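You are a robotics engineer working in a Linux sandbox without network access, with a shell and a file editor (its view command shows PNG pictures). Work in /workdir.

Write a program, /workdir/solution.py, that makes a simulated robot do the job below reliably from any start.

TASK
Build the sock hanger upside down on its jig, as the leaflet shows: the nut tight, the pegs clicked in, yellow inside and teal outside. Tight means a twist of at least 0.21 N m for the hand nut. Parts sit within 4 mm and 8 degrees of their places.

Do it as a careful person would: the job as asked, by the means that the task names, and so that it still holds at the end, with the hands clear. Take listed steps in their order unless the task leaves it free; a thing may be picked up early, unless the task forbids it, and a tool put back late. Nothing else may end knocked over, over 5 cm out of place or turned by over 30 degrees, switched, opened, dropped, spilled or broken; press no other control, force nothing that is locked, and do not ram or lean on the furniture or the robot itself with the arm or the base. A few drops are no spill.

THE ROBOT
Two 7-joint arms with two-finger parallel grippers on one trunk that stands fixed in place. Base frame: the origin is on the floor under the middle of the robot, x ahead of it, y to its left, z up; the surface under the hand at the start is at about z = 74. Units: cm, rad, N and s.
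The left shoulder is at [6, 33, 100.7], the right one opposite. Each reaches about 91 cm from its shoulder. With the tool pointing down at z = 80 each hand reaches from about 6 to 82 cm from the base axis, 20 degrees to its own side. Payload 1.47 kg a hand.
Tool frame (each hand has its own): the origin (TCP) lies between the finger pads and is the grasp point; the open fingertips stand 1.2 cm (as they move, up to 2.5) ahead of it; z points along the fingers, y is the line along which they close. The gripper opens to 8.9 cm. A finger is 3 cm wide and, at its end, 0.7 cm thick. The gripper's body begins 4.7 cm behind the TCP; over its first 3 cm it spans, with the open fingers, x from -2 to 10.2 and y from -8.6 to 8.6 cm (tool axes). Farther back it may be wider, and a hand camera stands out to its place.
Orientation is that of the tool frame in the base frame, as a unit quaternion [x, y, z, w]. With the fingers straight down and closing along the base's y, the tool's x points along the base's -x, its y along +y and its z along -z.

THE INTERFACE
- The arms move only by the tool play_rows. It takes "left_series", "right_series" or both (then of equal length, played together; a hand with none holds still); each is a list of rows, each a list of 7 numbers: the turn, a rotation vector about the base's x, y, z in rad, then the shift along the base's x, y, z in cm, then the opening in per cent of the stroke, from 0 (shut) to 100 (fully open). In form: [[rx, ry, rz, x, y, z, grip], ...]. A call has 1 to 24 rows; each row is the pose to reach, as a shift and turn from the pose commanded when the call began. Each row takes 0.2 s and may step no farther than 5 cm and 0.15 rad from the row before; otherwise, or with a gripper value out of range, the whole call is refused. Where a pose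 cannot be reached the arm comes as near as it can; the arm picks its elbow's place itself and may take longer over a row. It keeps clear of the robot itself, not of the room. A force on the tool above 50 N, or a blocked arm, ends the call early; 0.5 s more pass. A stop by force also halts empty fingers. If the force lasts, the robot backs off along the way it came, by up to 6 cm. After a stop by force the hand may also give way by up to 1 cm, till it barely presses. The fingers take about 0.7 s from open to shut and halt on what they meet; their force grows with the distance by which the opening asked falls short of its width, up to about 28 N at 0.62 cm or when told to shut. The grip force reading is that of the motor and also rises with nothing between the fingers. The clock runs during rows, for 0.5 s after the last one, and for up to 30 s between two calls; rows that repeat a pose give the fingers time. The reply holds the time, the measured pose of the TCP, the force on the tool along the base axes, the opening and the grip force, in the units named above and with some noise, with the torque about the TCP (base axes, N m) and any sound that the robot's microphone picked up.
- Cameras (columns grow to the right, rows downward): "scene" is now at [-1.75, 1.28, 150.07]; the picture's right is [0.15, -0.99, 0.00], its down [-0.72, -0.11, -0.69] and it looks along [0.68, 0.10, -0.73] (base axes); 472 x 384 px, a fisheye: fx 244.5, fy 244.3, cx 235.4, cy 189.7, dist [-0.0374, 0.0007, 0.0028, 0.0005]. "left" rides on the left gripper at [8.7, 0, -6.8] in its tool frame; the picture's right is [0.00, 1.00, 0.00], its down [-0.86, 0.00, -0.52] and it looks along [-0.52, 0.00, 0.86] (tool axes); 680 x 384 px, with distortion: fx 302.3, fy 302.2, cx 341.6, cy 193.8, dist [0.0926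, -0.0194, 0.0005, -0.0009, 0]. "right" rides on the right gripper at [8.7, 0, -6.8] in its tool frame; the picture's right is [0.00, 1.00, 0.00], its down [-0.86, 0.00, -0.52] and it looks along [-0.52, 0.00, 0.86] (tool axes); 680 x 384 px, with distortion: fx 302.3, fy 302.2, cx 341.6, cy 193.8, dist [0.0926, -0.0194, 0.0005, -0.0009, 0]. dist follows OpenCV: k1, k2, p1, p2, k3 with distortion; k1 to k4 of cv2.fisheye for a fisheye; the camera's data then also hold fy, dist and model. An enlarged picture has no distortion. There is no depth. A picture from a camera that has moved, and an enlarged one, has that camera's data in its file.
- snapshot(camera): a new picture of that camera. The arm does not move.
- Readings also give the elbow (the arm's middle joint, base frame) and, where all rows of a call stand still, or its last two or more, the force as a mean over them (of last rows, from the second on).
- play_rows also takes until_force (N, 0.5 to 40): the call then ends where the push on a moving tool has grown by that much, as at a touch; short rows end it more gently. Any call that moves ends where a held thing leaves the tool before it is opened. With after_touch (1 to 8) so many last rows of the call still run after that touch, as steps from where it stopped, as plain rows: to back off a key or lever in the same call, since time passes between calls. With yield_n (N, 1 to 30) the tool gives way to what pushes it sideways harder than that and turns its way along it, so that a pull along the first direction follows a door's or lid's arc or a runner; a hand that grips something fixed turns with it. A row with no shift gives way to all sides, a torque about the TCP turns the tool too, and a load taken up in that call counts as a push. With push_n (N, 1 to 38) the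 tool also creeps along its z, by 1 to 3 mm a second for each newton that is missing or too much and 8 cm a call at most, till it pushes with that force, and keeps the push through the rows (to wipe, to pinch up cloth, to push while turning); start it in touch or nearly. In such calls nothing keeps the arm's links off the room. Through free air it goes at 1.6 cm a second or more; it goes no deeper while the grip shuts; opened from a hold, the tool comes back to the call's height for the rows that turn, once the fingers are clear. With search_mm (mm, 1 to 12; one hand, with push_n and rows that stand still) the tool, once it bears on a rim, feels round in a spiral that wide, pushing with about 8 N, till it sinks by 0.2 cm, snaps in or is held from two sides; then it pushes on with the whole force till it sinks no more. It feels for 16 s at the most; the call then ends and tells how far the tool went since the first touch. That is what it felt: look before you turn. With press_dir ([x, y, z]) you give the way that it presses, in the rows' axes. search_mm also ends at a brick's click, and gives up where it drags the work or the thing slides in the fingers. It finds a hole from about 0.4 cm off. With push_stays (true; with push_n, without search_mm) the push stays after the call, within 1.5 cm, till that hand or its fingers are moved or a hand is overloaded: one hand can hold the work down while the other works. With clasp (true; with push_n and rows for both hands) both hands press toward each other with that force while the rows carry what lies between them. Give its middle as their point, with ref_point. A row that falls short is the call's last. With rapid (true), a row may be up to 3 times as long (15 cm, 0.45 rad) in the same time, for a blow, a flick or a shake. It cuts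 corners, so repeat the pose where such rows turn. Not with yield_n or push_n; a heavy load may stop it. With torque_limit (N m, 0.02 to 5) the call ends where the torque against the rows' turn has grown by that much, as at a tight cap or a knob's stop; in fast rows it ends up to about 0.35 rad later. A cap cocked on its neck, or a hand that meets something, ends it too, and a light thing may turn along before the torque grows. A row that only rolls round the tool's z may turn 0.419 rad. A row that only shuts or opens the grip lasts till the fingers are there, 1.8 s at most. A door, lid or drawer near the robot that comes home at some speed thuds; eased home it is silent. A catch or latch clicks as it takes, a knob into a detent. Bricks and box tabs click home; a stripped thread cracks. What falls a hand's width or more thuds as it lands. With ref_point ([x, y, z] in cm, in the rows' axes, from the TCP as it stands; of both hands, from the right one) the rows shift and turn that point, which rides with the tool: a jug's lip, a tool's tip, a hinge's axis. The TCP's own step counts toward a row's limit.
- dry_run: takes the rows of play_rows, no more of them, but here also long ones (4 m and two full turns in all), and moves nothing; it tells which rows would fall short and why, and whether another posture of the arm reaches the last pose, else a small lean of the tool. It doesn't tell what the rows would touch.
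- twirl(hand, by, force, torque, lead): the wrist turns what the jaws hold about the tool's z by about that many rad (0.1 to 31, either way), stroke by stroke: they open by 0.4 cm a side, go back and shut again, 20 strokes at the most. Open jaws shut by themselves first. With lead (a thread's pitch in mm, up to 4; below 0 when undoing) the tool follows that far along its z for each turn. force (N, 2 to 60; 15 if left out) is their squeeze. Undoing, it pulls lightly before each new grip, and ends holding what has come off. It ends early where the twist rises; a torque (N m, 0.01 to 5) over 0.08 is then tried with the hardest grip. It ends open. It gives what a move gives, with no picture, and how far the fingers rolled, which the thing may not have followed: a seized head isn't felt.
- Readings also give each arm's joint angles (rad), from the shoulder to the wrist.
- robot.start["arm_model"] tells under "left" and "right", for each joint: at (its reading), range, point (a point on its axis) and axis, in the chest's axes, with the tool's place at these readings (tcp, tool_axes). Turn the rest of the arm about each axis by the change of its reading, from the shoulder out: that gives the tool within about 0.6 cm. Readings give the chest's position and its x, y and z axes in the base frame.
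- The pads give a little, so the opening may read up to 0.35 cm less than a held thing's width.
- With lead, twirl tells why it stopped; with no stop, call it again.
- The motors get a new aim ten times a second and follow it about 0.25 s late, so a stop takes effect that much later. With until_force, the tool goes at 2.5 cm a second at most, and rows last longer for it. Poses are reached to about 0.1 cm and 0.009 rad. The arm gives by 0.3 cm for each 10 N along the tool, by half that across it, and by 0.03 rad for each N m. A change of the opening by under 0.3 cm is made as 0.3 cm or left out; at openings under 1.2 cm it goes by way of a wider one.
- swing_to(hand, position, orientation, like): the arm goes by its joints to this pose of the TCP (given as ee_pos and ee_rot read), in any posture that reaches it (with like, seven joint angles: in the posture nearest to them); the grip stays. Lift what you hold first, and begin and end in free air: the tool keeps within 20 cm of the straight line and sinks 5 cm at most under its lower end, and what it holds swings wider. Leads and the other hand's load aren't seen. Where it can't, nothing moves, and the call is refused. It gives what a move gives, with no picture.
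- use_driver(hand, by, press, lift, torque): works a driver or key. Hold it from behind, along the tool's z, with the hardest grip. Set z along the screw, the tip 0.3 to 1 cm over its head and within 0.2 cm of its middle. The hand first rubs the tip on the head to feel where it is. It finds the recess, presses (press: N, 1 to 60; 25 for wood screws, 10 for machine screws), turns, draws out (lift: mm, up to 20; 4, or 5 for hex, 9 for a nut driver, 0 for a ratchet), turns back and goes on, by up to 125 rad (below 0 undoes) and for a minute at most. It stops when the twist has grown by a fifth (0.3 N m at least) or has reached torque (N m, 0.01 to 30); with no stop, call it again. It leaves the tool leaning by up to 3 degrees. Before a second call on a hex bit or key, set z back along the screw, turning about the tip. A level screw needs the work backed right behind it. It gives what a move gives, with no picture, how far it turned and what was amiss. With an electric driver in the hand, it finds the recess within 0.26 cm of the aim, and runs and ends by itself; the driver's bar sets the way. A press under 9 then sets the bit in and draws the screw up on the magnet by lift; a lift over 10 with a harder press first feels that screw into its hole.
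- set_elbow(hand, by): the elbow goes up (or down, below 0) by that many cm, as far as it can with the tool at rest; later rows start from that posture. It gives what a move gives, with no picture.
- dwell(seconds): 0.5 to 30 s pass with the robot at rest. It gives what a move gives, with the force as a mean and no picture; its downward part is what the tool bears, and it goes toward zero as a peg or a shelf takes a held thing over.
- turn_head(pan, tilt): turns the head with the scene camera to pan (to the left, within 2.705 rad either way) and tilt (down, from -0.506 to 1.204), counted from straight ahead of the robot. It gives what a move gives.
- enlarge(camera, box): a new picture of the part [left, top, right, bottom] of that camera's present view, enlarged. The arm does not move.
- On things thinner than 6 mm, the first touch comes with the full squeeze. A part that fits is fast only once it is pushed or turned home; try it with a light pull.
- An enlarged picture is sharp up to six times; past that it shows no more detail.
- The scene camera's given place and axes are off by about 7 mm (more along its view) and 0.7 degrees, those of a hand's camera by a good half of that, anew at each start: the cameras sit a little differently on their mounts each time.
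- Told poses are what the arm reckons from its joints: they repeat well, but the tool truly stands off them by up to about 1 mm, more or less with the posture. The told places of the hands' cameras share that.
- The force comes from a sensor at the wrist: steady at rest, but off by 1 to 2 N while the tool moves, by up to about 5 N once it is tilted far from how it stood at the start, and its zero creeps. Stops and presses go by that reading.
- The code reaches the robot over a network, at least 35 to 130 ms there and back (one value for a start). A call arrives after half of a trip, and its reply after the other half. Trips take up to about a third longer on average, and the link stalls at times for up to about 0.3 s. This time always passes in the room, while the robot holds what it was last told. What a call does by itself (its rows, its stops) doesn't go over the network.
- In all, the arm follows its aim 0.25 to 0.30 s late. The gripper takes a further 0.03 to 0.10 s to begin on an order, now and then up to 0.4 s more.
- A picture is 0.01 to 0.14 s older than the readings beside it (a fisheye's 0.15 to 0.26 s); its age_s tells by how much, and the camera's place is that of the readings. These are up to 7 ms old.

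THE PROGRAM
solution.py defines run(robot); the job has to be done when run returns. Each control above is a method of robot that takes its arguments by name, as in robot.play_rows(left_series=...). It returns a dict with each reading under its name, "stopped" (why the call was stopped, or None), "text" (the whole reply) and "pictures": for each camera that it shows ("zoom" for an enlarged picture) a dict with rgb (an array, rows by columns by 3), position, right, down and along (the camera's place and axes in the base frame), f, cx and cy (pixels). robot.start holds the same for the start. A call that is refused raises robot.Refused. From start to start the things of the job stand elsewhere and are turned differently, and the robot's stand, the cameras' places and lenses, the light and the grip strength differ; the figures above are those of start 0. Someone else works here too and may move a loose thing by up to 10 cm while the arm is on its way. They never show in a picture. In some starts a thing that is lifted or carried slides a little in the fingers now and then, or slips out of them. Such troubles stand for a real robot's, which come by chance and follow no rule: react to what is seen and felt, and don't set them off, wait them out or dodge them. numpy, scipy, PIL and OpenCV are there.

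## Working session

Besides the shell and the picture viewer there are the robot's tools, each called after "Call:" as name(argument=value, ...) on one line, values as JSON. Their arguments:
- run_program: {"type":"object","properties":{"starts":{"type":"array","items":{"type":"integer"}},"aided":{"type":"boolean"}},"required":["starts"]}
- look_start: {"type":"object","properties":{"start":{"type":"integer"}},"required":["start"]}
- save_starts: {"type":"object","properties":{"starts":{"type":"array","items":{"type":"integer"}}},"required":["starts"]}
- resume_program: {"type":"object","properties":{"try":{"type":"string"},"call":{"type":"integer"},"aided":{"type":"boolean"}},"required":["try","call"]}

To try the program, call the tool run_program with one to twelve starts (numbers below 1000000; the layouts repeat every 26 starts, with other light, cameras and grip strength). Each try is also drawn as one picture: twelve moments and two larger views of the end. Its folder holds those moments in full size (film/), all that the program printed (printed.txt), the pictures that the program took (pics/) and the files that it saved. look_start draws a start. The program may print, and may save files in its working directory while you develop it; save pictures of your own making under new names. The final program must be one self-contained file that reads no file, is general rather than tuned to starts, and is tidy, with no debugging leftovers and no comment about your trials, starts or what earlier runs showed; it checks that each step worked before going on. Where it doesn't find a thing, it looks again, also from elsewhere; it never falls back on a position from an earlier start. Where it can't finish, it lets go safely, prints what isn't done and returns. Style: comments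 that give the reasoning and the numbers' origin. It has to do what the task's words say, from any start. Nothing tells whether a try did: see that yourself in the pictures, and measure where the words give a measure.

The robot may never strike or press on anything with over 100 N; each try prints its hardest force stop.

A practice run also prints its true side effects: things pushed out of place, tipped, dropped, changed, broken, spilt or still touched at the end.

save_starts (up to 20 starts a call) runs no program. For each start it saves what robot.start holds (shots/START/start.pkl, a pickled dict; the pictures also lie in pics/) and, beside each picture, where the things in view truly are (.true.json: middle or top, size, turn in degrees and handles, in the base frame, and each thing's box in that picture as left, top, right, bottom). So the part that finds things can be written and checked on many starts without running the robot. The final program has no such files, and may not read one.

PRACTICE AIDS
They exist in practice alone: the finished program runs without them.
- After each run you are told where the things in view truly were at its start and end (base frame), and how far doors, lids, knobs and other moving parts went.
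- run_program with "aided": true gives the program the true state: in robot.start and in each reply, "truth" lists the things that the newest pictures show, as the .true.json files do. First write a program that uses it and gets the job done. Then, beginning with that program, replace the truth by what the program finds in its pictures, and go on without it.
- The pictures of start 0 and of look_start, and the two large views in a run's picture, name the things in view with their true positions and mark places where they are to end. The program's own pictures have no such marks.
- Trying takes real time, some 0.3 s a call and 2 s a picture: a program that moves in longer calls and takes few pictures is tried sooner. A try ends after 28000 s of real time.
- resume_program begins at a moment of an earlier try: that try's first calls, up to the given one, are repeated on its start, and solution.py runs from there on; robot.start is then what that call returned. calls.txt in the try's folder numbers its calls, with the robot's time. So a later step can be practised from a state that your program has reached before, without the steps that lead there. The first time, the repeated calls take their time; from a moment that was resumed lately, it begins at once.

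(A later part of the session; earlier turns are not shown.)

```bash
cd /workdir && cp my/final_048.py solution.py && md5sum solution.py && cat final.sh build.sh && cat src/a_head.py src/g_bench.py
```

```text
f5073ccb831fa86f53c05cdfd84ee98c  solution.py
#!/bin/bash
cd /workdir; cat src/[a-m]_*.py > lib.py; grep -v '# DEBUG' lib.py > solution.py; python3 -m py_compile solution.py && wc -l solution.py && md5sum solution.py
#!/bin/bash
# usage: build.sh [extra dev file ...]
cd /workdir; cat src/[a-m]_*.py "$@" > solution.py; cat src/[a-m]_*.py > lib.py; python3 -m py_compile solution.py
"""Builds the sock hanger upside down on its jig: six arms, the locking disc, the hand nut, the yellow and the teal pegs.

Lengths are cm, angles rad, forces N; poses are 4x4 matrices in the base frame unless a name says otherwise.
The hanger's arms are called bars here, to tell them from the robot's arms.
"""
import contextlib
import copy
import functools
import itertools
from collections import namedtuple

import cv2
import numpy as np
from scipy.ndimage import gaussian_filter1d, map_coordinates
from scipy.spatial.transform import Rotation

# ---------------------------------------------------------------- sizes of the kit, measured in its pictures and by touch
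TABLE = 74.0
JIG_TOP, JIG_RADIUS, JIG_THICK = 81.68, 15.5, 1.35
JIG_LEG = (11.2, 9.95, 1.55)                         # half its length, how far it stands to the side, half its thickness
HUB_RADIUS = 4.68                                    # of the jig's opening; the hub lies flush in it and can spin
PIN_CIRCLE, PIN_HEIGHT = 2.7, 1.25
RIB_END = 4.6
STUD_HEIGHT, STUD_WIDTH = 4.65, 1.0
# A bar's frame: origin on its upper face over the pin's hole, x toward the sockets.
BAR_FROM, BAR_TO, BAR_WIDTH, BAR_HEIGHT = -0.65, 13.05, 1.2, 1.4
SOCKET = {'yellow': 5.8, 'teal': 11.8}
PIN_HOLE_RADIUS, RING_RADIUS = 0.385, 0.52
# The disc's and the nut's frames: origin in the middle of the upper face.
DISC_RADIUS, DISC_PLATE, DISC_HEIGHT, BOSS_RADIUS, DISC_BORE = 4.4, 0.4, 1.6, 1.5, 0.55
NUT_RADIUS, NUT_WIDTH, NUT_HEIGHT, NUT_BORE = 1.57, 3.3, 1.4, 0.52       # the radius is the mean, the width is over its lobes
# A peg's frame: origin at the stem's tip, z up the peg, x across its two levers.
PEG_HEIGHT, PEG_THICK, PEG_PLUG = 7.3, 1.2, 0.8
PEG_IN_RACK = TABLE + 0.7
RACK_PITCH, RACK_SIZE = (4.5, 4.2), (12.8, 15.8, 1.5)
# The leaflet's frame: origin in the middle of its front foot, x toward its back.
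LEAFLET_WIDTH, LEAFLET_HEIGHT, LEAFLET_SETBACK, LEAFLET_DEPTH = 42.0, 26.6, 14.1, 19.0

# ---------------------------------------------------------------- the robot, from its description and its arm model
STROKE = 8.9
UPPER_ARM, FOREARM, WRIST_OFFSET, WRIST_TO_TCP = 29.77, 35.12, 7.6, 24.68
FOREARM_SKEW = 0.22                                  # of the fifth joint's axis from the line between elbow and wrist
FINGERS_DOWN = np.diag([-1.0, 1.0, -1.0, 1.0])
CAMERA_MOUNT = np.array([[0, -0.8559, -0.5171, 8.7], [1, 0, 0, 0], [0, -0.5171, 0.8559, -6.84], [0, 0, 0, 1]])
UP = np.array([0.0, 0.0, 1.0])


class Trouble(Exception):
    """A step did not work out; the caller tidies up, looks again and tries anew."""


class DeadEnd(Trouble):
    """A trouble that another try would not mend."""


class Stuck(DeadEnd):
    """No part of the kind that is due can be seen or reached."""


# ---------------------------------------------------------------- poses
def shift(x=0.0, y=0.0, z=0.0):
    pose = np.eye(4)
    pose[:3, 3] = x, y, z
    return pose


def turn(x=0.0, y=0.0, z=0.0):
    pose = np.eye(4)
    pose[:3, :3] = Rotation.from_rotvec([x, y, z]).as_matrix()
    return pose


def nudge(six):
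    """A small change of pose: a shift, then a turn."""
    return shift(*six[:3]) @ turn(*six[3:6])


def shifts(offsets):
    poses = np.tile(np.eye(4), (len(offsets), 1, 1))
    poses[:, :3, 3] = offsets
    return poses


def turns(vectors):
    poses = np.tile(np.eye(4), (len(vectors), 1, 1))
    poses[:, :3, :3] = Rotation.from_rotvec(vectors).as_matrix()
    return poses


def inverse(pose):
    return np.linalg.inv(pose)


def carry(pose, points):
    """Points given in a pose's frame, in the frame that the pose is given in; takes stacks of poses too."""
    return np.asarray(points, float) @ np.swapaxes(pose[..., :3, :3], -1, -2) + pose[..., None, :3, 3]


def unit(vectors):
    return vectors / np.maximum(np.linalg.norm(vectors, axis=-1, keepdims=True), 1e-9)


def heading(pose):
    return np.arctan2(pose[1, 0], pose[0, 0])


def nearest_turn(angle, to, period=2 * np.pi):
    return to + (angle - to + period / 2) % period - period / 2


def turn_between(start, end):
    return Rotation.from_matrix(end[:3, :3] @ start[:3, :3].T).as_rotvec()


def distance(a, b):
    return float(np.linalg.norm(a[:3, 3] - b[:3, 3]))


def near(a, b, shift_within, turn_within):
    return distance(a, b) < shift_within and np.linalg.norm(turn_between(a, b)) < turn_within


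def spokes(count):
    angles = np.arange(count) * 2 * np.pi / count
    return np.stack([np.cos(angles), np.sin(angles), np.zeros(count)], 1)


def grid(*axes):
    return np.array(list(itertools.product(*axes)), float)


def sheet(middle, half, cell):
    """A level square of points round middle: x grows with the row, y with the column."""
    steps = cell * np.arange(-round(half / cell), round(half / cell) + 1)
    return np.asarray(middle, float) + np.stack(np.meshgrid(steps, steps, [0.0], indexing='ij'), -1)[:, :, 0]


def line(start, end, spacing=1.0):
    start, end = np.asarray(start, float), np.asarray(end, float)
    return np.linspace(start, end, int(np.ceil(np.linalg.norm(end - start) / spacing)) + 1)


# ---------------------------------------------------------------- what stands where
BAR_SEATS = [turn(z=k * np.pi / 3) @ shift(PIN_CIRCLE, 0, BAR_HEIGHT) for k in range(6)]
NEEDED = {BAR: 6, DISC: 1, NUT: 1, PEGS['yellow']: 6, PEGS['teal']: 6}          # in the leaflet's order


class Bench:
    """Everything on the table, as it was last seen."""

    def __init__(self, centre, leaflet):
        self.jig, self.hub, self.leaflet = shift(*centre), shift(*centre), leaflet
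        self.rack, self.slots = None, rack_slots()
        self.rack_lost, self.hub_lost = True, False
        self.loose = []
        self.sightings = {kind: [] for kind in PEGS.values()}                             # of dropped pegs, since one was last touched
        self.upset = False                           # whether a part may have been dropped or knocked over
        self.bumps = []                              # places where something unseen was in the way
        self.traces = []                             # places to look at first for what is missing, the last one first
        self.filled = {kind: set() for kind in NEEDED}
        self.swing = np.zeros(6)                     # each bar's turn about its pin; the ribs leave it 4 degrees either way

    def seat(self, kind, k):
        if kind in (DISC, NUT):
            return self.hub @ shift(z=BAR_HEIGHT + DISC_HEIGHT + NUT_HEIGHT * (kind is NUT))
        bar = self.hub @ BAR_SEATS[k] @ turn(z=self.swing[k])
        return bar if kind is BAR else bar @ shift(SOCKET[kind.tint], 0, -PEG_PLUG)

    def fitted(self, *kinds):
        return [Part(kind, self.seat(kind, k)) for kind in kinds or NEEDED for k in sorted(self.filled[kind])]

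    def racked(self):
        return [Part(PEGS[tint], self.rack @ slot) for slot, tint in self.slots] if self.rack is not None else []

    def holes(self):
        """The rack's empty holes."""
        return [self.rack @ hole for hole, _ in rack_slots() if all(distance(hole, taken) > 1 for taken, _ in self.slots)]

    def supply(self, kind):
        return [part for part in self.loose + ([] if self.rack_lost else self.racked()) if part.kind is kind]

    def lacking(self, kind):
        return NEEDED[kind] - len(self.filled[kind])

    def take(self, part):
        if part in self.loose:
            self.sightings[part.kind] = []
        self.loose = [other for other in self.loose if other is not part]
        self.filled[part.kind] -= {k for k in self.filled[part.kind] if distance(self.seat(part.kind, k), part.pose) < 1e-6}
        if self.rack is not None:
            self.slots = [(slot, tint) for slot, tint in self.slots if distance(self.rack @ slot, part.pose) > 1e-6]

    def lay(self, part):
        """Notes a part that has been put down; a peg that stands is in the rack, and a bar falls from an edge onto a side."""
        if part.kind in PEGS.values() and part.upright:
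            self.slots.append((inverse(self.rack) @ part.pose, part.kind.tint))
        elif part.kind is BAR:
            level = carry(part.pose, BAR.corners)[:, 2].min()
            self.loose.append(Part(BAR, BAR.resting(part.middle, turn(z=heading(part.pose)) @ BAR.nearest_lie(part.pose), level)))
        else:
            self.loose.append(part)

    def legs(self):
        return [Box(self.jig, (-JIG_LEG[0], y - JIG_LEG[2], TABLE - JIG_TOP), (JIG_LEG[0], y + JIG_LEG[2], -JIG_THICK))
                for y in (-JIG_LEG[1], JIG_LEG[1])]

    def furniture(self):
        """The jig's plate and legs, the hub with its pins and its stud, the leaflet and the rack's board."""
        centre = self.jig[:3, 3]
        solids = [Drum(centre, JIG_RADIUS, JIG_TOP - JIG_THICK, JIG_TOP - 0.15), Drum(centre, RIB_END, JIG_TOP, JIG_TOP + PIN_HEIGHT),
                  Drum(centre, NUT_BORE, JIG_TOP, JIG_TOP + STUD_HEIGHT), Easel(self.leaflet), *self.legs()]
        if self.rack is not None:
            solids.append(Box(self.rack, BOARD.low, BOARD.high))
        return solids

    def solids(self, but=None):
        parts = [part for part in self.loose + self.racked() + self.fitted() if but is None or distance(part.pose, but.pose) > 1e-6]
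        return self.furniture() + [solid for part in parts for solid in part.solids()]

    def vacant(self, kind, pose, gap, but=()):
        """Whether the middle line of a part at this pose keeps the gap to loose parts and to places that were found blocked."""
        solids = [solid for part in self.loose if part not in but for solid in part.solids()]
        return clearance(carry(pose, kind.spine), solids + [Drum(bump, 1, bump[2] - 1, bump[2] + 1) for bump in self.bumps]).min() > gap

    # ---- what hides what
    def hanger_pieces(self, *kinds):
        return [piece for part in self.fitted(*kinds) for piece in part.pieces()]

    def leaflet_piece(self):
        half = LEAFLET_WIDTH / 2 + 0.7
        return carry(self.leaflet, np.vstack([grid([-0.7, LEAFLET_DEPTH], [-half, half], [0]),
                                              grid([LEAFLET_SETBACK - 0.7, LEAFLET_DEPTH], [-half, half], [LEAFLET_HEIGHT])]))

    def rack_view(self, view):
        """The picture without the pegs in the rack."""
        return view.behind([piece for part in self.racked() for piece in part.pieces()])

    def table_view(self, view):
        """The picture without what the jig, the hanger and the leaflet hide of the table."""
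        legs = [carry(leg.pose, grid(*zip(-leg.half, leg.half))) for leg in self.legs()]
        return view.behind([carry(self.jig, barrel(JIG_RADIUS, -JIG_THICK, 0, 48)), self.leaflet_piece(), *legs, *self.hanger_pieces()])

    def plate_view(self, view, kind):
        """The picture without what could pass for this kind of part on the jig's plate; the hub has the disc's colour."""
        hub = [carry(self.hub, barrel(HUB_RADIUS + 0.2, 0, PIN_HEIGHT))] if kind is DISC else []
        return view.behind([*hub, carry(self.hub, barrel(0.7, 0, STUD_HEIGHT)), *self.hanger_pieces()])

    def sighting(self, view, kind):
        """The picture as to a dropped peg: its colour counts where it is not that of a known peg, a socket's ring or the leaflet."""
        known = [piece for part in self.racked() + self.fitted(kind) + self.loose if part.kind is kind for piece in part.pieces()]
        rings = [carry(self.seat(kind, k), barrel(RING_RADIUS, PEG_PLUG, PEG_PLUG)) for k in self.filled[BAR]]
        explained = view.behind([*known, *rings, self.leaflet_piece()], pixels_for(view, self.jig[:3, 3], 0.3)).hidden
        over = self.rack_view(self.plate_view(view, kind))
        return Sighting(self.table_view(over), over, cv2.morphologyEx(view.tint(kind.tint), cv2.MORPH_CLOSE, np.ones((3, 3))) * (1 - explained))

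    # ---- keeping track
    def scan(self, view):
        """Checks the known loose parts that this picture should show, forgets those that have gone, and adds new ones."""
        levels = [level for level in (JIG_TOP, TABLE) if view.eye[2] > level + 4]
        if JIG_TOP in levels:
            self.notice_spin(view)
        table = self.table_view(view)
        self.scan_rack(table)
        table = self.rack_view(table)

        def seen(kind, level):
            return table if level < JIG_TOP else self.plate_view(view, kind)

        for part in list(self.loose):
            there = seen(part.kind, part.middle[2])
            close = np.linalg.norm(part.middle - view.eye) < max(part.range, 40) and view.eye[2] > part.middle[2] + 3.5
            if close and there.shows(carry(part.pose, part.kind.face)).mean() > 0.5:
                self.loose.remove(part)
                again = None if part.kind in PEGS.values() else spot_again(there, part)
                self.loose += [again] if again else []
        for kind in (BAR, DISC, NUT):
            for level in levels if self.lacking(kind) else ():
                there = seen(kind, level).behind([piece for part in self.loose if part.kind is kind for piece in part.pieces()])
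                for part in spot(there, kind, level, self.upset):
                    self.add(self.bed(there, part) if kind is BAR else part)
        for kind in () if self.rack_lost else PEGS.values():
            while len(self.supply(kind)) < self.lacking(kind) and self.find_stray(view, kind):
                pass

    def find_stray(self, view, kind):
        """Looks for a peg that is neither in its place in the rack nor on the hanger, and tells whether it found one."""
        sightings, holes, solids = self.sightings[kind][-2:] + [self.sighting(view, kind)], self.holes(), self.solids()
        found = (spot_stray(sightings, kind, patch, solids, np.array(holes)[:, :3, 3]) for patch in sightings[-1].patches()[:3])
        part = next((part for part in found if part and np.linalg.norm(part.middle - self.jig[:3, 3]) < 62), None)
        if part is None:
            return False
        self.sightings[kind] = sightings
        hole = min(holes, key=lambda hole: distance(hole, part.pose))
        if part.pose[2, 2] > np.cos(0.1) and distance(hole, part.pose) < 0.7:
            self.lay(Part(kind, shift(*hole[:3, 3]) @ turn(z=heading(part.pose))))
        else:
            self.loose.append(part)
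        return True

    def bed(self, view, bar):
        """A bar is sighted as if on the bare table or plate; this lifts it, along the line of sight, onto what it lies on."""
        middle, spine, solids = bar.middle, carry(bar.pose, BAR.spine), self.solids(but=bar)
        if clearance(spine, solids).min() > 0.1 or clearance(spine, self.legs()).min() < 0.1:
            return bar
        rise, tilt = grid(np.arange(0, 3.5, 0.15), sorted(np.linspace(-0.45, 0.45, 13), key=abs)).T
        poses = (shifts(middle + rise[:, None] * (view.eye - middle) / (view.eye - middle)[2])
                 @ turns(tilt[:, None] * unit(np.cross(UP, spine[-1] - spine[0]))) @ shift(*-middle) @ bar.pose)
        clear = clearance(carry(poses, BAR.spine), solids).min(-1) > 0.45
        return clear.any() and settle(view, BAR, poses[clear.argmax()], 0.7) or bar

    def add(self, part):
        """Takes up a new sighting if a part can lie there; where there are too many, the oldest sighting is stale."""
        away = np.linalg.norm((part.middle - self.jig[:3, 3])[:2])
        if away > (JIG_RADIUS if part.middle[2] > JIG_TOP else 62) or clearance(part.middle[None], self.furniture())[0] < 0.2:
            return
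        self.loose = [other for other in self.loose if np.linalg.norm(other.middle - part.middle) > 1.5] + [part]
        if len(self.supply(part.kind)) > self.lacking(part.kind):
            self.loose.remove(next(other for other in self.loose if other.kind is part.kind))

    def scan_rack(self, view):
        """Follows the rack, looks for it anew if it is not where it was, and strikes off pegs that have left it."""
        if not self.slots:
            return
        if self.rack is not None and np.linalg.norm(self.rack[:3, 3] - view.eye) < 45 and view.shows(carry(self.rack, 4 * spokes(12))).mean() > 0.5:
            self.rack_lost = not self.fit_rack(view)
            if self.rack_lost:
                self.traces.append(self.rack[:3, 3])
            for part in () if self.rack_lost else self.racked():
                if plainly_missing(view, part.kind, part.pose):
                    self.take(part)
                    self.traces.append(part.middle)
        if self.rack_lost:
            rack, share = spot_rack(view, self.slots)
            if share > 0.8:
                self.rack, self.rack_lost = rack, False
                self.fit_rack(view)
            elif share > 0.2:
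                self.traces.append(rack[:3, 3])

    def fit_rack(self, view):
        """Tells whether the rack is about where it was, by its pegs or its board, and if so takes in where exactly."""
        pegs = [(slot, PEGS[tint]) for slot, tint in self.slots if view.shows(carry(self.rack @ slot, PEGS[tint].face)).mean() > 0.7]

        def edges(view, pose):
            return [kind.outline(view, pose @ slot).moved(slot) for slot, kind in pegs]

        rack, _ = fit([view], edges, self.rack, [0.5, 0.5, 0, 0, 0, 0.04], (0.6, 0.25, 0.12))
        if sum(looks_like(view, kind, rack @ slot) for slot, kind in pegs) > 0.7 * len(pegs):
            self.rack = rack
            return True
        return fit([self.rack_view(view)], BOARD.edges, self.rack, [0.1, 0.1, 0, 0, 0, 0.01], (0.4, 0.25))[1][0] > 0.6

    def notice_spin(self, view):
        """The hub spins at a touch. Each point that is shown votes for the heading that puts a bar on a white strip."""
        bars = [inverse(self.hub) @ self.seat(BAR, k) for k in self.filled[BAR]]
        if not bars:
            return
        view, angles = view.behind(self.hanger_pieces(DISC, NUT, *PEGS.values())), np.linspace(-0.5, 0.5, 101)
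        along = np.r_[np.arange(0.8, 5, 0.5), np.arange(6.8, 11, 0.5)]                    # not on the hole and the rings
        tracks = np.array([carry(self.hub @ turns(angles[:, None] * UP), np.vstack([carry(bar, grid(along, [y], [z])) for bar in bars]))
                           for y, z in ((0, 0), (-1.6, -0.7), (1.6, -0.7))])
        white = view.read(whiteness(view), tracks)
        votes = ((np.clip(white[0] - white[1:].max(0), 0, 0.25) * 8 - 1) * view.shows(tracks).all(0)).sum(1)
        votes = gaussian_filter1d(votes, 3, mode='nearest')
        if votes.max() > max(votes[50], 0) + 8:
            self.hub = self.hub @ turn(z=angles[votes.argmax()])

    def confirm(self, view, kind, k):
        """Tells whether the picture settles that the part is on its seat or is not; if it is not, the seat counts as free."""
        pose = self.seat(kind, k)
        ring = [carry(pose, barrel(RING_RADIUS + 0.4, PEG_PLUG, PEG_PLUG))] if kind in PEGS.values() else []      # it has the peg's colour
        view = view.behind(self.hanger_pieces(DISC, NUT)) if kind is BAR else view
        if plainly_missing(view.behind(ring), kind, pose):
            self.filled[kind].remove(k)
            self.traces.append(pose[:3, 3])
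        return k not in self.filled[kind] or looks_like(view, kind, pose)

    def count_bars(self, view):
        """Takes those bars to be fitted, and no others, that a close picture of the hub shows on their pins."""
        seats = [self.seat(BAR, k) for k in range(6)]
        seated = np.array([looks_like(view, BAR, seat) and not lacks_pin(view, seat) for seat in seats])
        self.filled[BAR], self.swing = set(np.flatnonzero(seated).tolist()), self.swing * seated
        self.loose = [part for part in self.loose if all(np.linalg.norm(part.middle - bar.middle) > 1.5 for bar in self.fitted(BAR))]

    def thrown_hub(self, view):
        """Where the hub lies if a jolt has thrown it out of the jig's recess, else None; a fitted disc shows that in its stead."""
        disc = inverse(self.hub) @ self.seat(DISC, 0)
        view = view if self.filled[DISC] else view.behind(self.hanger_pieces())

        def edges(view, pose):
            return [DISC.outline(view, pose @ disc).moved(disc) if self.filled[DISC] else HUB_RIM]

        fits = [fit([view], edges, self.hub @ shift(*start), [2, 2, 0, 0, 0, 0], (0.8, 0.3)) for start in [0 * X, *1.2 * spokes(6)]]
        hub, shares = max(fits, key=lambda fitted: fitted[1][0])
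        print(' thrown?', (hub - self.jig)[:2, 3].round(2), shares.round(2))  # DEBUG
        return hub if shares[0] > 0.5 and distance(hub, self.jig) > 0.45 else None

    def follow_hub(self, view):
        """Measures the hub anew, by its rim and by the bars on it: it spins at a touch, and has a millimetre of play.

        The disc hides the ribs, so the hub's heading is taken to be the one that most bars agree on.
        Gives how much too high the hub seemed to be.
        """
        self.notice_spin(view)
        bars = {k: inverse(self.hub) @ self.seat(BAR, k) for k in self.filled[BAR]}
        rim_view, bar_view = view.behind(self.hanger_pieces()), view.behind(self.hanger_pieces(DISC, NUT, *PEGS.values()))

        def bar_edges(view, pose):
            found = [BAR.outline(view, pose), *RINGS.values()]
            return [edge.only(bar_view.shows(carry(pose, edge.points)) & (edge.points[:, 0] > 2.5)) for edge in found]

        def edges(view, pose):
            return [edge.moved(bar) for bar in bars.values() for edge in bar_edges(view, pose @ bar)] + rims(rim_view, pose)

        hub, _ = fit([view], edges, self.jig @ turn(z=heading(self.hub)), [0.2, 0.2, 0.12, 0, 0, 0.05 if bars else 0], (0.5, 0.2, 0.12))
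        for k, bar in bars.items():
            if (bar_edges(view, hub @ bar)[0].points[:, 0] > 6).sum() >= 8:
                pose, shares = fit([view], bar_edges, hub @ bar, [0, 0, 0, 0, 0, 0.04], (0.7, 0.25, 0.12))
                self.swing[k] += heading(inverse(hub @ bar) @ pose) * (shares[0] > 0.6)
        common = np.median(self.swing[list(bars)]) if bars else 0.0
        self.swing[list(bars)] -= common
        # A turn of the hub moves a bar's outer half a third more than the same turn about its pin.
        self.hub = shift(z=JIG_TOP - hub[2, 3]) @ hub @ turn(z=0.75 * common)
        return hub[2, 3] - JIG_TOP
```

```bash
cd /workdir && sed -n 1,400p src/i_job.py
```

```text
# ---------------------------------------------------------------- turning the nut
TIGHT, TIGHT_ENOUGH = 0.29, 0.25                     # N m; 0.21 is asked for, and the reading scatters by about 0.02
THREAD_PITCH, NUT_RUN = 0.2, 37.7                    # the nut runs down 1.2 cm of thread, six turns
FIRST_SPIN, LAST_SPIN = 5.4, 0.9                     # between these the last joint turns freely


class Wrench:
    """A hand that turns the nut stroke by stroke, following the thread."""

    def __init__(self, hand):
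        self.hand = hand
        self.axis = shift(*(hand.pose @ hand.held)[:2, 3], hand.pose[2, 3])

    def roll(self, to, step, lead, **options):
        """Rolls the tool to a spin, going down by lead for each turn; gives how far it turned."""
        hand, start = self.hand, self.hand.posture(self.hand.pose)[1]
        angles = np.linspace(0, start - to, int(np.ceil(abs(start - to) / step)) + 1)[1:]
        hand.play([hand.pose @ shift(z=lead * angle / (2 * np.pi)) @ turn(z=angle) for angle in angles], **options)
        angle = start - hand.posture(hand.pose)[1]
        self.axis[2, 3] -= lead * angle / (2 * np.pi)
        return angle

    def regrip(self, spin):
        """Takes the nut anew at this spin, upright over the stud; gives the torque's zero."""
        hand = self.hand
        hand.grip(NUT_WIDTH + 1.0)
        self.roll(spin, 0.39, 0)
        hand.move(self.axis @ turn(z=heading(hand.pose @ FINGERS_DOWN)) @ FINGERS_DOWN)
        zero = hand.twist
        hand.grip(0)
        if not hand.holds(NUT_WIDTH - 0.1):
            raise Trouble('the nut is not on the stud')
        return zero

    def twist_to(self, torque):
        """The seated nut takes about 1.5 N m for each rad, but the pads may roll over a lobe before they bite again.

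        Gives the highest twist; gives up if the nut turns on without that rise.
        """
        hand, zero, peak = self.hand, self.regrip(FIRST_SPIN), 0.0
        for step in range(40):
            hand.play([hand.pose @ turn(z=np.clip((torque + 0.02 - peak) / 1.5, 0.035, 0.08))] * 3)
            peak = max(peak, hand.twist - zero)
            print(' twist', hand.twist - zero, zero, round(hand.posture(hand.pose)[1], 3), hand.reply.get('heard'))  # DEBUG
            if peak >= torque or step > 4 and peak < 0.06:
                break
        return peak

    def tighten(self):
        """Runs the nut down and tightens it by the wrist's torque reading; one that binds early, or never, comes off again."""
        hand, turned = self.hand, 0.0
        for _ in range(20):
            # A stop takes effect 0.3 s late, so the last turns are slow.
            self.regrip(FIRST_SPIN)
            turned += self.roll(LAST_SPIN, 0.39 if turned < NUT_RUN - 11 else 0.14, THREAD_PITCH, torque_limit=0.08)
            print(' stroke %.1f z %.2f' % (turned, hand.pose[2, 3]), hand.force, hand.reply[hand.side + '_ft_torque'], hand.width, round(hand.joints[6], 2), (hand.reply['stopped'] or '')[28:70])  # DEBUG
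            seated = turned > NUT_RUN - 8
            twist = self.twist_to(TIGHT if seated else 0.15) if hand.reply['stopped'] else 0.0
            if seated and twist >= TIGHT_ENOUGH:
                hand.grip(NUT_WIDTH + 1.2)
                return
            if not seated and twist >= 0.15:
                break
        self.take_off(min(turned, NUT_RUN), 'the nut did not run down the thread')

    def take_off(self, turned, why):
        """Undoes these rad and a turn more, till the nut follows a light pull; the job goes on from there as from a trouble."""
        hand = self.hand
        for _ in range(4):
            turned += 2 * np.pi
            while turned > 0:
                self.regrip(LAST_SPIN)
                turned += min(self.roll(FIRST_SPIN, 0.39, THREAD_PITCH * (turned > 2 * np.pi)), -1.0)
            start, turned = hand.pose, 0.0
            if not hand.feel(shift(z=HOVER[NUT]) @ start, 2):
                raise Trouble(why)
            print(' nut stuck %.2f' % hand.above(start))  # DEBUG
            hand.move(start, step=0.3)
        hand.grip(NUT_WIDTH + 1.2)
        hand.take_up(None)
        hand.move(shift(z=6) @ hand.pose)
        raise DeadEnd('the nut is stuck on the stud')


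# ---------------------------------------------------------------- the job
CLICK_LIMIT = 46                                     # N; push fits take up to 45, and at 50 the arm stops and backs off
TRIES, TROUBLES = 60, 16                             # parts taken and troubles met before the job is given up
# Where to set a plug on, along the pads and across them; the socket's chamfer draws it in from 0.2 cm off.
PECKS = np.array([(0, 0), (0.22, 0), (-0.22, 0), (0, 0.22), (0, -0.22), (0.3, 0.22), (-0.3, -0.22), (0.3, -0.22), (-0.3, 0.22), (0.48, 0), (-0.48, 0)])
# Where to look for parts, from the jig's middle: on both sides, behind it, before it, and farther out.
LOOKOUTS = [(3, 28), (3, -28), (20, 0), (-17, 0), (21, 27), (21, -27), (-10, 44), (-10, -44), (12, 48), (12, -48), (36, 34), (36, -34), (0, 0)]
LOOKOUTS += [tuple(far * ray[:2]) for far, count in ((19, 8), (9, 3), (36, 10)) for ray in spokes(count) if far * ray[0] > -22]      # once more, from elsewhere


class Job:
    def __init__(self, robot):
        self.robot = robot
        self.hands = [Hand(robot, 'right'), Hand(robot, 'left')]
        self.bench = None
        self.shunned = []                            # tool poses at which a grasp has failed
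        self.last_eye = np.zeros(3)

    def other(self, hand):
        return next(other for other in self.hands if other is not hand)

    def nearest_hand(self, pose):
        return min(self.hands, key=lambda hand: np.linalg.norm(hand.shoulder - pose[:3, 3]))

    # ---- getting about
    def park(self, hand, solids=()):
        """Takes a hand out to its own side, above everything, clear of the other hand and of the head's view."""
        if hand.parked:
            return
        pose = hand.pose_at([33, hand.sign * 1.0, 105, 0, 0, np.clip(hand.standing()[5], 1.2, 5.0)])
        try:
            hand.travel(pose, [*(self.bench.solids() if self.bench else []), *solids])
        except Trouble:
            if distance(hand.pose, pose) > 12:       # an ill posture falls short even here, and is mended by the swing
                raise
        hand.parked = True
        if hand.flipped or abs(hand.joints[2]) > 0.7 or not near(hand.pose, pose, 1, 0.1):
            hand.unwind(pose)

    def go(self, hand, pose):
        self.park(self.other(hand))
        if hand.flipped or hand.wound_up and not hand.kind:
            self.park(hand)
        hand.parked = False
        hand.travel(pose, self.bench.solids())

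    def reaches(self, hand, pose):
        """Goes to a pose for which others could stand in, and tells whether that worked."""
        try:
            self.go(hand, pose)
        except Trouble as trouble:
            print('No picture from there:', trouble)
            return False
        return True

    def look_at(self, points, far=34, screens=()):
        """A picture of these points, with what it shows taken in; None if no hand gets there."""
        hand, pose = vantage(self.bench, self.hands, points, far, [*self.bench.furniture(), *screens], self.last_eye)
        if hand is None:
            return None
        hand.opening, self.last_eye = 3.0, (pose @ hand.mount)[:3, 3]
        if not self.reaches(hand, pose):
            return None
        view = hand.look()
        self.bench.scan(view)
        return view

    def look_round(self, point):
        return self.look_at(np.r_[point[:2], TABLE] + np.vstack([radius * spokes(8) for radius in (3, 7, 11)]))

    def study(self, part):
        """Looks closely at a loose part; a dropped peg's height and tilt only show from two sides."""
        screens = [solid for other in self.bench.racked() + self.bench.fitted() if distance(other.pose, part.pose) > 1 for solid in other.solids()]
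        for _ in range(1 + (part.kind in PEGS.values())):
            self.look_at(carry(part.pose, part.kind.face), 22, screens)

    def search(self, found):
        """Follows the traces of what is missing, and looks at one stretch of the table after another, till found() holds."""
        bench, visited = self.bench, []
        lookouts = [bench.jig[:2, 3] + offset for offset in LOOKOUTS]
        while not found() and lookouts:
            point = bench.traces.pop()[:2] if bench.traces else lookouts.pop(0)
            if all(np.linalg.norm(point - other) > 3 for other in visited):
                visited.append(point)
                bench.upset |= len(visited) > 12     # what has not shown up by now does not lie as it did
                self.look_round(point)
        return bool(found())

    def inspect(self, step):
        """Looks over the hanger from above, and closer where that leaves a doubt; frees the seats that plainly have no part.

        Till the step of the pegs it is the bars that may have come off; after that the nut holds them.
        """
        bench, kinds = self.bench, PEGS.values() if step in PEGS.values() else [BAR]
        if bench.filled[DISC]:                       # all six went under it, and on a tilted hub some may only have seemed to be off
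            bench.filled[BAR], bench.loose = set(range(6)), [part for part in bench.loose if part.kind is not BAR]
        doubts = [(kind, k) for kind in kinds for k in sorted(bench.filled[kind])]
        points, far = carry(bench.jig, 14 * spokes(12)), 40
        for _ in range(5):
            view = self.look_at(points, far)
            if view:
                bench.follow_hub(view)
                doubts = [doubt for doubt in doubts if not bench.confirm(view, *doubt)]
            print(' inspect', view is not None, [(kind.name, k) for kind, k in doubts], sorted(bench.filled[BAR]), round(np.degrees(heading(bench.hub)), 1), np.degrees(bench.swing).round(1))  # DEBUG
            if not doubts:
                break
            doubts = doubts[1:] + doubts[:1]
            points, far = carry(bench.seat(*doubts[0]), doubts[0][0].face), 26
        if bench.filled[DISC] and bench.lacking(BAR):
            bench.upset = True
            self.look_at(carry(bench.jig, 14 * spokes(12)), 34)          # for where that bar lies now

    # ---- the first look
    def survey(self):
        for hand in self.hands:
            self.park(hand)
        self.bench = bench = Bench(*self.spot_jig())
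        views = []
        for hand in self.hands:
            views += [self.measure_jig(hand), self.look_round(bench.jig[:2, 3] + [3, 28 * hand.sign])]
        leaflet, shares = fit([view.behind([carry(bench.jig, barrel(JIG_RADIUS + 0.5, -JIG_THICK, 0, 48))]) for view in views if view],
                              leaflet_edges, bench.leaflet, [1.0, 1.0, 0, 0, 0, 0.04], (2.0, 0.8, 0.3))
        print('leaflet', (inverse(bench.leaflet) @ leaflet)[:2, 3].round(2), leaflet[:2, 3].round(1), round(np.degrees(heading(leaflet)), 1), shares.round(2))  # DEBUG
        if shares.max() > 0.5:
            bench.leaflet = leaflet
        if not self.search(lambda: not bench.rack_lost):
            raise Trouble('the rack of pegs is nowhere to be seen')

    def spot_jig(self):
        """The hub and the leaflet as the head's camera sees them, with the head turned elsewhere if need be."""
        for aim in (None, (0.0, 0.8), (0.45, 0.8), (-0.45, 0.8), (0.0, 1.05), (0.0, 0.6)):
            if aim:
                self.robot.turn_head(pan=aim[0], tilt=aim[1])
            view = View(self.robot.snapshot(camera='scene')['pictures']['scene'])
            centre = spot_hub(view)
            leaflet = None if centre is None else spot_leaflet(view, centre)
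            if leaflet is not None:
                return centre, leaflet
        raise Trouble('the jig and the leaflet are nowhere to be seen')

    def measure_jig(self, hand):
        """Looks down on the hub, with the bright plate behind the fingers: for this hand's camera, the jig's place and the pins."""
        bench = self.bench
        reach, bearing, z = hand.coordinates(bench.jig)[:3]
        hand.opening = STROKE
        for spin in sorted((1.0, 2.0, 3.1, 4.2, 5.2), key=lambda spin: abs(spin - hand.standing()[5])):
            poses = [hand.pose_at([reach, bearing, z, lean * np.sin(bearing), -lean * np.cos(bearing), spin]) @ shift(z=-back)
                     for lean in (0, 0.15, 0.3, 0.45, 0.6) for back in (11, 15)]
            free = [pose for pose in poses if hand.slack(pose) > 1 and hand.room(pose[None], STROKE, bench.solids())[0] > 3]
            view = hand.calibrate() if free and self.reaches(hand, free[0]) else None
            if view is None:
                continue
            jig, shares = fit([view], rims, bench.jig, [2, 2, 0.15, 0, 0, 0], (2.0, 0.8, 0.3, 0.12))
            print('jig', hand.side, jig[:3, 3].round(2), shares.round(2))  # DEBUG
            if shares.min() > 0.4:
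                hand.correct_height(view, jig[2, 3] - JIG_TOP)
                centre = np.r_[jig[:2, 3], JIG_TOP]
                bench.leaflet = shift(*centre - bench.jig[:3, 3]) @ bench.leaflet        # the head's camera errs alike for both
                bench.jig = shift(*centre)
                bench.hub = bench.jig @ turn(z=hub_heading(view, centre))
                print('heading', round(np.degrees(heading(bench.hub)), 1), (inverse(CAMERA_MOUNT) @ hand.mount)[:3, 3].round(2))  # DEBUG
                return view
        raise Trouble(f'the {hand.side} hand gets no clear view of the hub')

    # ---- after a jolt
    def recover_hub(self):
        """A part that lands badly can spin the hub, throw its bars off, or throw it out of the jig's recess.

        Only a bar that shows its pin then counts as fitted; where none does, the bare pins give the hub's heading anew.
        """
        bench = self.bench
        for _ in range(4):
            view = self.look_at(carry(bench.jig, 7 * spokes(12)), 26)
            hub = view and bench.thrown_hub(view)
            if hub is not None:
                self.centre_hub(hub)
            elif view:
                break
        else:
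            raise Trouble('the hub does not go back into the jig')
        if not bench.filled[DISC]:
            bench.follow_hub(view)
            bench.count_bars(view)
            print(' kept', bench.filled[BAR], [part.middle.round(1) for part in bench.supply(BAR)])  # DEBUG
            if not bench.filled[BAR]:
                self.measure_jig(self.nearest_hand(bench.jig))
        bench.hub_lost = False

    def centre_hub(self, hub):
        """Takes the hub by the top centimetre of its stud, draws it over the jig's recess and feels it in."""
        bench, hand, opening = self.bench, self.nearest_hand(hub), 5.0
        reach, bearing, z = hand.coordinates(hub @ shift(z=STUD_HEIGHT - 1 + tip_ahead(STUD_WIDTH)))[:3]
        tool = max((hand.pose_at([reach, bearing, z, 0, 0, spin]) for spin in (3.1, 2.0, 4.2, 1.0, 5.2)),
                   key=lambda tool: min(hand.room(way_in(tool), opening, bench.solids()).min(), 0.3))
        hand.opening = opening
        self.go(hand, tool @ shift(z=-APPROACH))
        if not hand.feel(tool, 4):
            hand.grip(0)
        print(' stud', hand.width, hand.force, hand.above(tool))  # DEBUG
        if hand.holds(STUD_WIDTH):
            hand.feel(shift(*(bench.jig - hub)[:3, 3]) @ tool, 8, step=0.25)
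            print(' drawn', (hand.pose - bench.jig)[:3, 3], hand.force, hand.reply['stopped'])  # DEBUG
            hand.play([hand.pose] * 2, push_n=5, search_mm=3, press_dir=[0, 0, -1])
            print(' felt in', (hand.pose - bench.jig)[:3, 3], hand.force, hand.reply['stopped'])  # DEBUG
        self.release(hand, opening)

    # ---- taking a part
    def plan(self, kind):
        """Parts on the jig go first, since they are in the way. Where no grasp fits, a closer look may show room, or a drag make it."""
        bench = self.bench
        if kind is DISC and bench.filled[DISC]:
            return plan_lift(bench, self.hands, self.shunned)
        for attempt in range(8):
            if not self.search(lambda: bench.supply(kind)):
                raise Stuck(f'no {kind.name} is to be seen')
            parts = [part for part in bench.supply(kind) if part.middle[2] > JIG_TOP and attempt < 4] or bench.supply(kind)
            plan = plan_next(bench, self.hands, parts, self.shunned)
            if plan:
                return plan
            part = parts[attempt // 2 % len(parts)]
            self.study(self.drag(part) if attempt and part in bench.loose else part)
        raise Stuck(f'no {kind.name} can be reached')

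    def drag(self, part):
        """Draws a part into the open with the shut fingertips, whose pads grip better than the table; gives it as it should then lie."""
        plan = plan_drag(self.bench, self.hands, part, self.shunned)
        if plan is None:
            return part
        hand, tool, way = plan
        print('drag', part.kind.name, hand.side, part.middle.round(1), way.round(1), 'lean %.2f' % np.arccos(-tool[2, 2].clip(-1, 1)))  # DEBUG
        self.shunned.append(tool)                    # if the part is still there afterwards, this was no way to move it
        hand.opening = 0
        self.go(hand, tool @ shift(z=-APPROACH))
        hand.move(tool @ shift(z=-1.5), step=1.0)
        hand.feel(tool, 2, step=0.4) or hand.feel(shift(z=-0.7) @ tool, 2, step=0.25)
        hand.move(shift(*way) @ hand.pose, step=0.5, push_n=2.5, press_dir=[0, 0, -1])
        hand.move(shift(z=3) @ hand.pose)
        self.bench.take(part)
        self.bench.traces.append(part.middle + way)
        return Part(part.kind, shift(*way) @ part.pose)

    def approach(self, kind):
        """Brings a hand to just before a part and gives the plan; the last look is from there, since a part may be moved."""
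        bench, looked = self.bench, None
        for looks in itertools.count():
            plan = self.plan(kind)
            hand, ready = plan.hand, plan.grasp.tool @ shift(z=-APPROACH)
            if hand is looked and near(hand.pose, ready, 1.6, 0.2) and not hand.parked:
                return plan
            hand.opening = plan.grasp.opening
            self.shunned.append(plan.grasp.tool)
            self.go(hand, ready)
            self.shunned.pop()
            if looks == 5:
                return plan                          # the views disagree, so the fingers have to tell
            bench.scan(hand.look())
            looked = hand
            if all(np.linalg.norm(other.middle - plan.part.middle) > 2 for other in bench.supply(kind)):
                bench.traces.append(plan.part.middle)

    def pick(self, kind):
        """Takes a part of this kind; gives the hand, and where the part is to go."""
        bench, plan = self.bench, self.approach(kind)
        hand, part, grasp = plan[:3]
        ready = grasp.tool @ shift(z=-APPROACH)
        print('pick', kind.name, hand.side, part.middle.round(2), round(np.degrees(heading(part.pose)), 1), 'lean %.2f open %.1f cost %.1f' % (np.arccos(-grasp.tool[2, 2].clip(-1, 1)), grasp.opening, grasp.cost), 'seat', plan.target.seat, 't', hand.reply['t'])  # DEBUG
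        self.shunned.append(grasp.tool)
        if abs(hand.opening - grasp.opening) > 0.05 or not near(hand.pose, ready, 0.25, 0.03):
            hand.opening = grasp.opening
            hand.move(ready, step=1.0)
        fault = self.seize(hand, plan)
        if fault:
            if hand.holds(grasp.width):
                hand.feel(grasp.tool, 5)
            hand.take_up(None)
            hand.grip(grasp.opening)
            hand.move(ready, rest=1)
            if kind in PEGS.values():                # it may lean in its hole, or have been knocked over
                bench.take(part)
            bench.scan(hand.look())
            bench.traces.append(part.middle)
            raise Trouble(f'the {kind.name} was not taken: {fault}')
        self.shunned.pop()
        bench.take(part)
        return hand, plan.target

    @staticmethod
    def seize(hand, plan):
        """Goes down on the part, closes the fingers and draws it out; gives what went wrong, if anything."""
        grasp = plan.grasp
        if hand.feel(grasp.tool, 6):
            # A fingertip may graze the table, or the disc's plate where a bar under it rides on a pin.
            if distance(hand.pose, grasp.tool) > (PIN_HEIGHT if plan.part.kind is DISC else 0.35):
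                return 'the fingers met something on their way'
            hand.move(shift(z=0.2) @ hand.pose)
        hand.grip(0)
        if not hand.holds(grasp.width):
            return f'the fingers closed to {hand.width:.1f} cm'
        hand.take_up(plan.part.kind, grasp.held, grasp.width)
        for pose in plan.way_out:
            if hand.move(pose, step=0.6, until_force=8):
                return 'it is caught' if hand.holds(grasp.width) else 'it slipped out of the fingers'
        return None

    # ---- putting it on
    def put(self, hand, target):
        """Brings what the hand holds over its place, aims by the camera, and sets it there."""
        bench, kind = self.bench, hand.kind
        for _ in range(5):
            if target is None:
                raise Trouble(f'there is no place for the {kind.name} as it lies in the fingers')
            if not near(hand.pose, shift(z=HOVER[kind]) @ target.pose @ inverse(hand.held), 2.5, 0.25):
                self.go(hand, shift(z=HOVER[kind] + 3) @ target.pose @ inverse(hand.held))
            stopped = hand.move(shift(z=HOVER[kind]) @ target.pose @ inverse(hand.held), step=0.75, rest=1, until_force=8)
            if not hand.holds(hand.span):
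                raise Trouble(f'the {kind.name} slipped out of the fingers')
```

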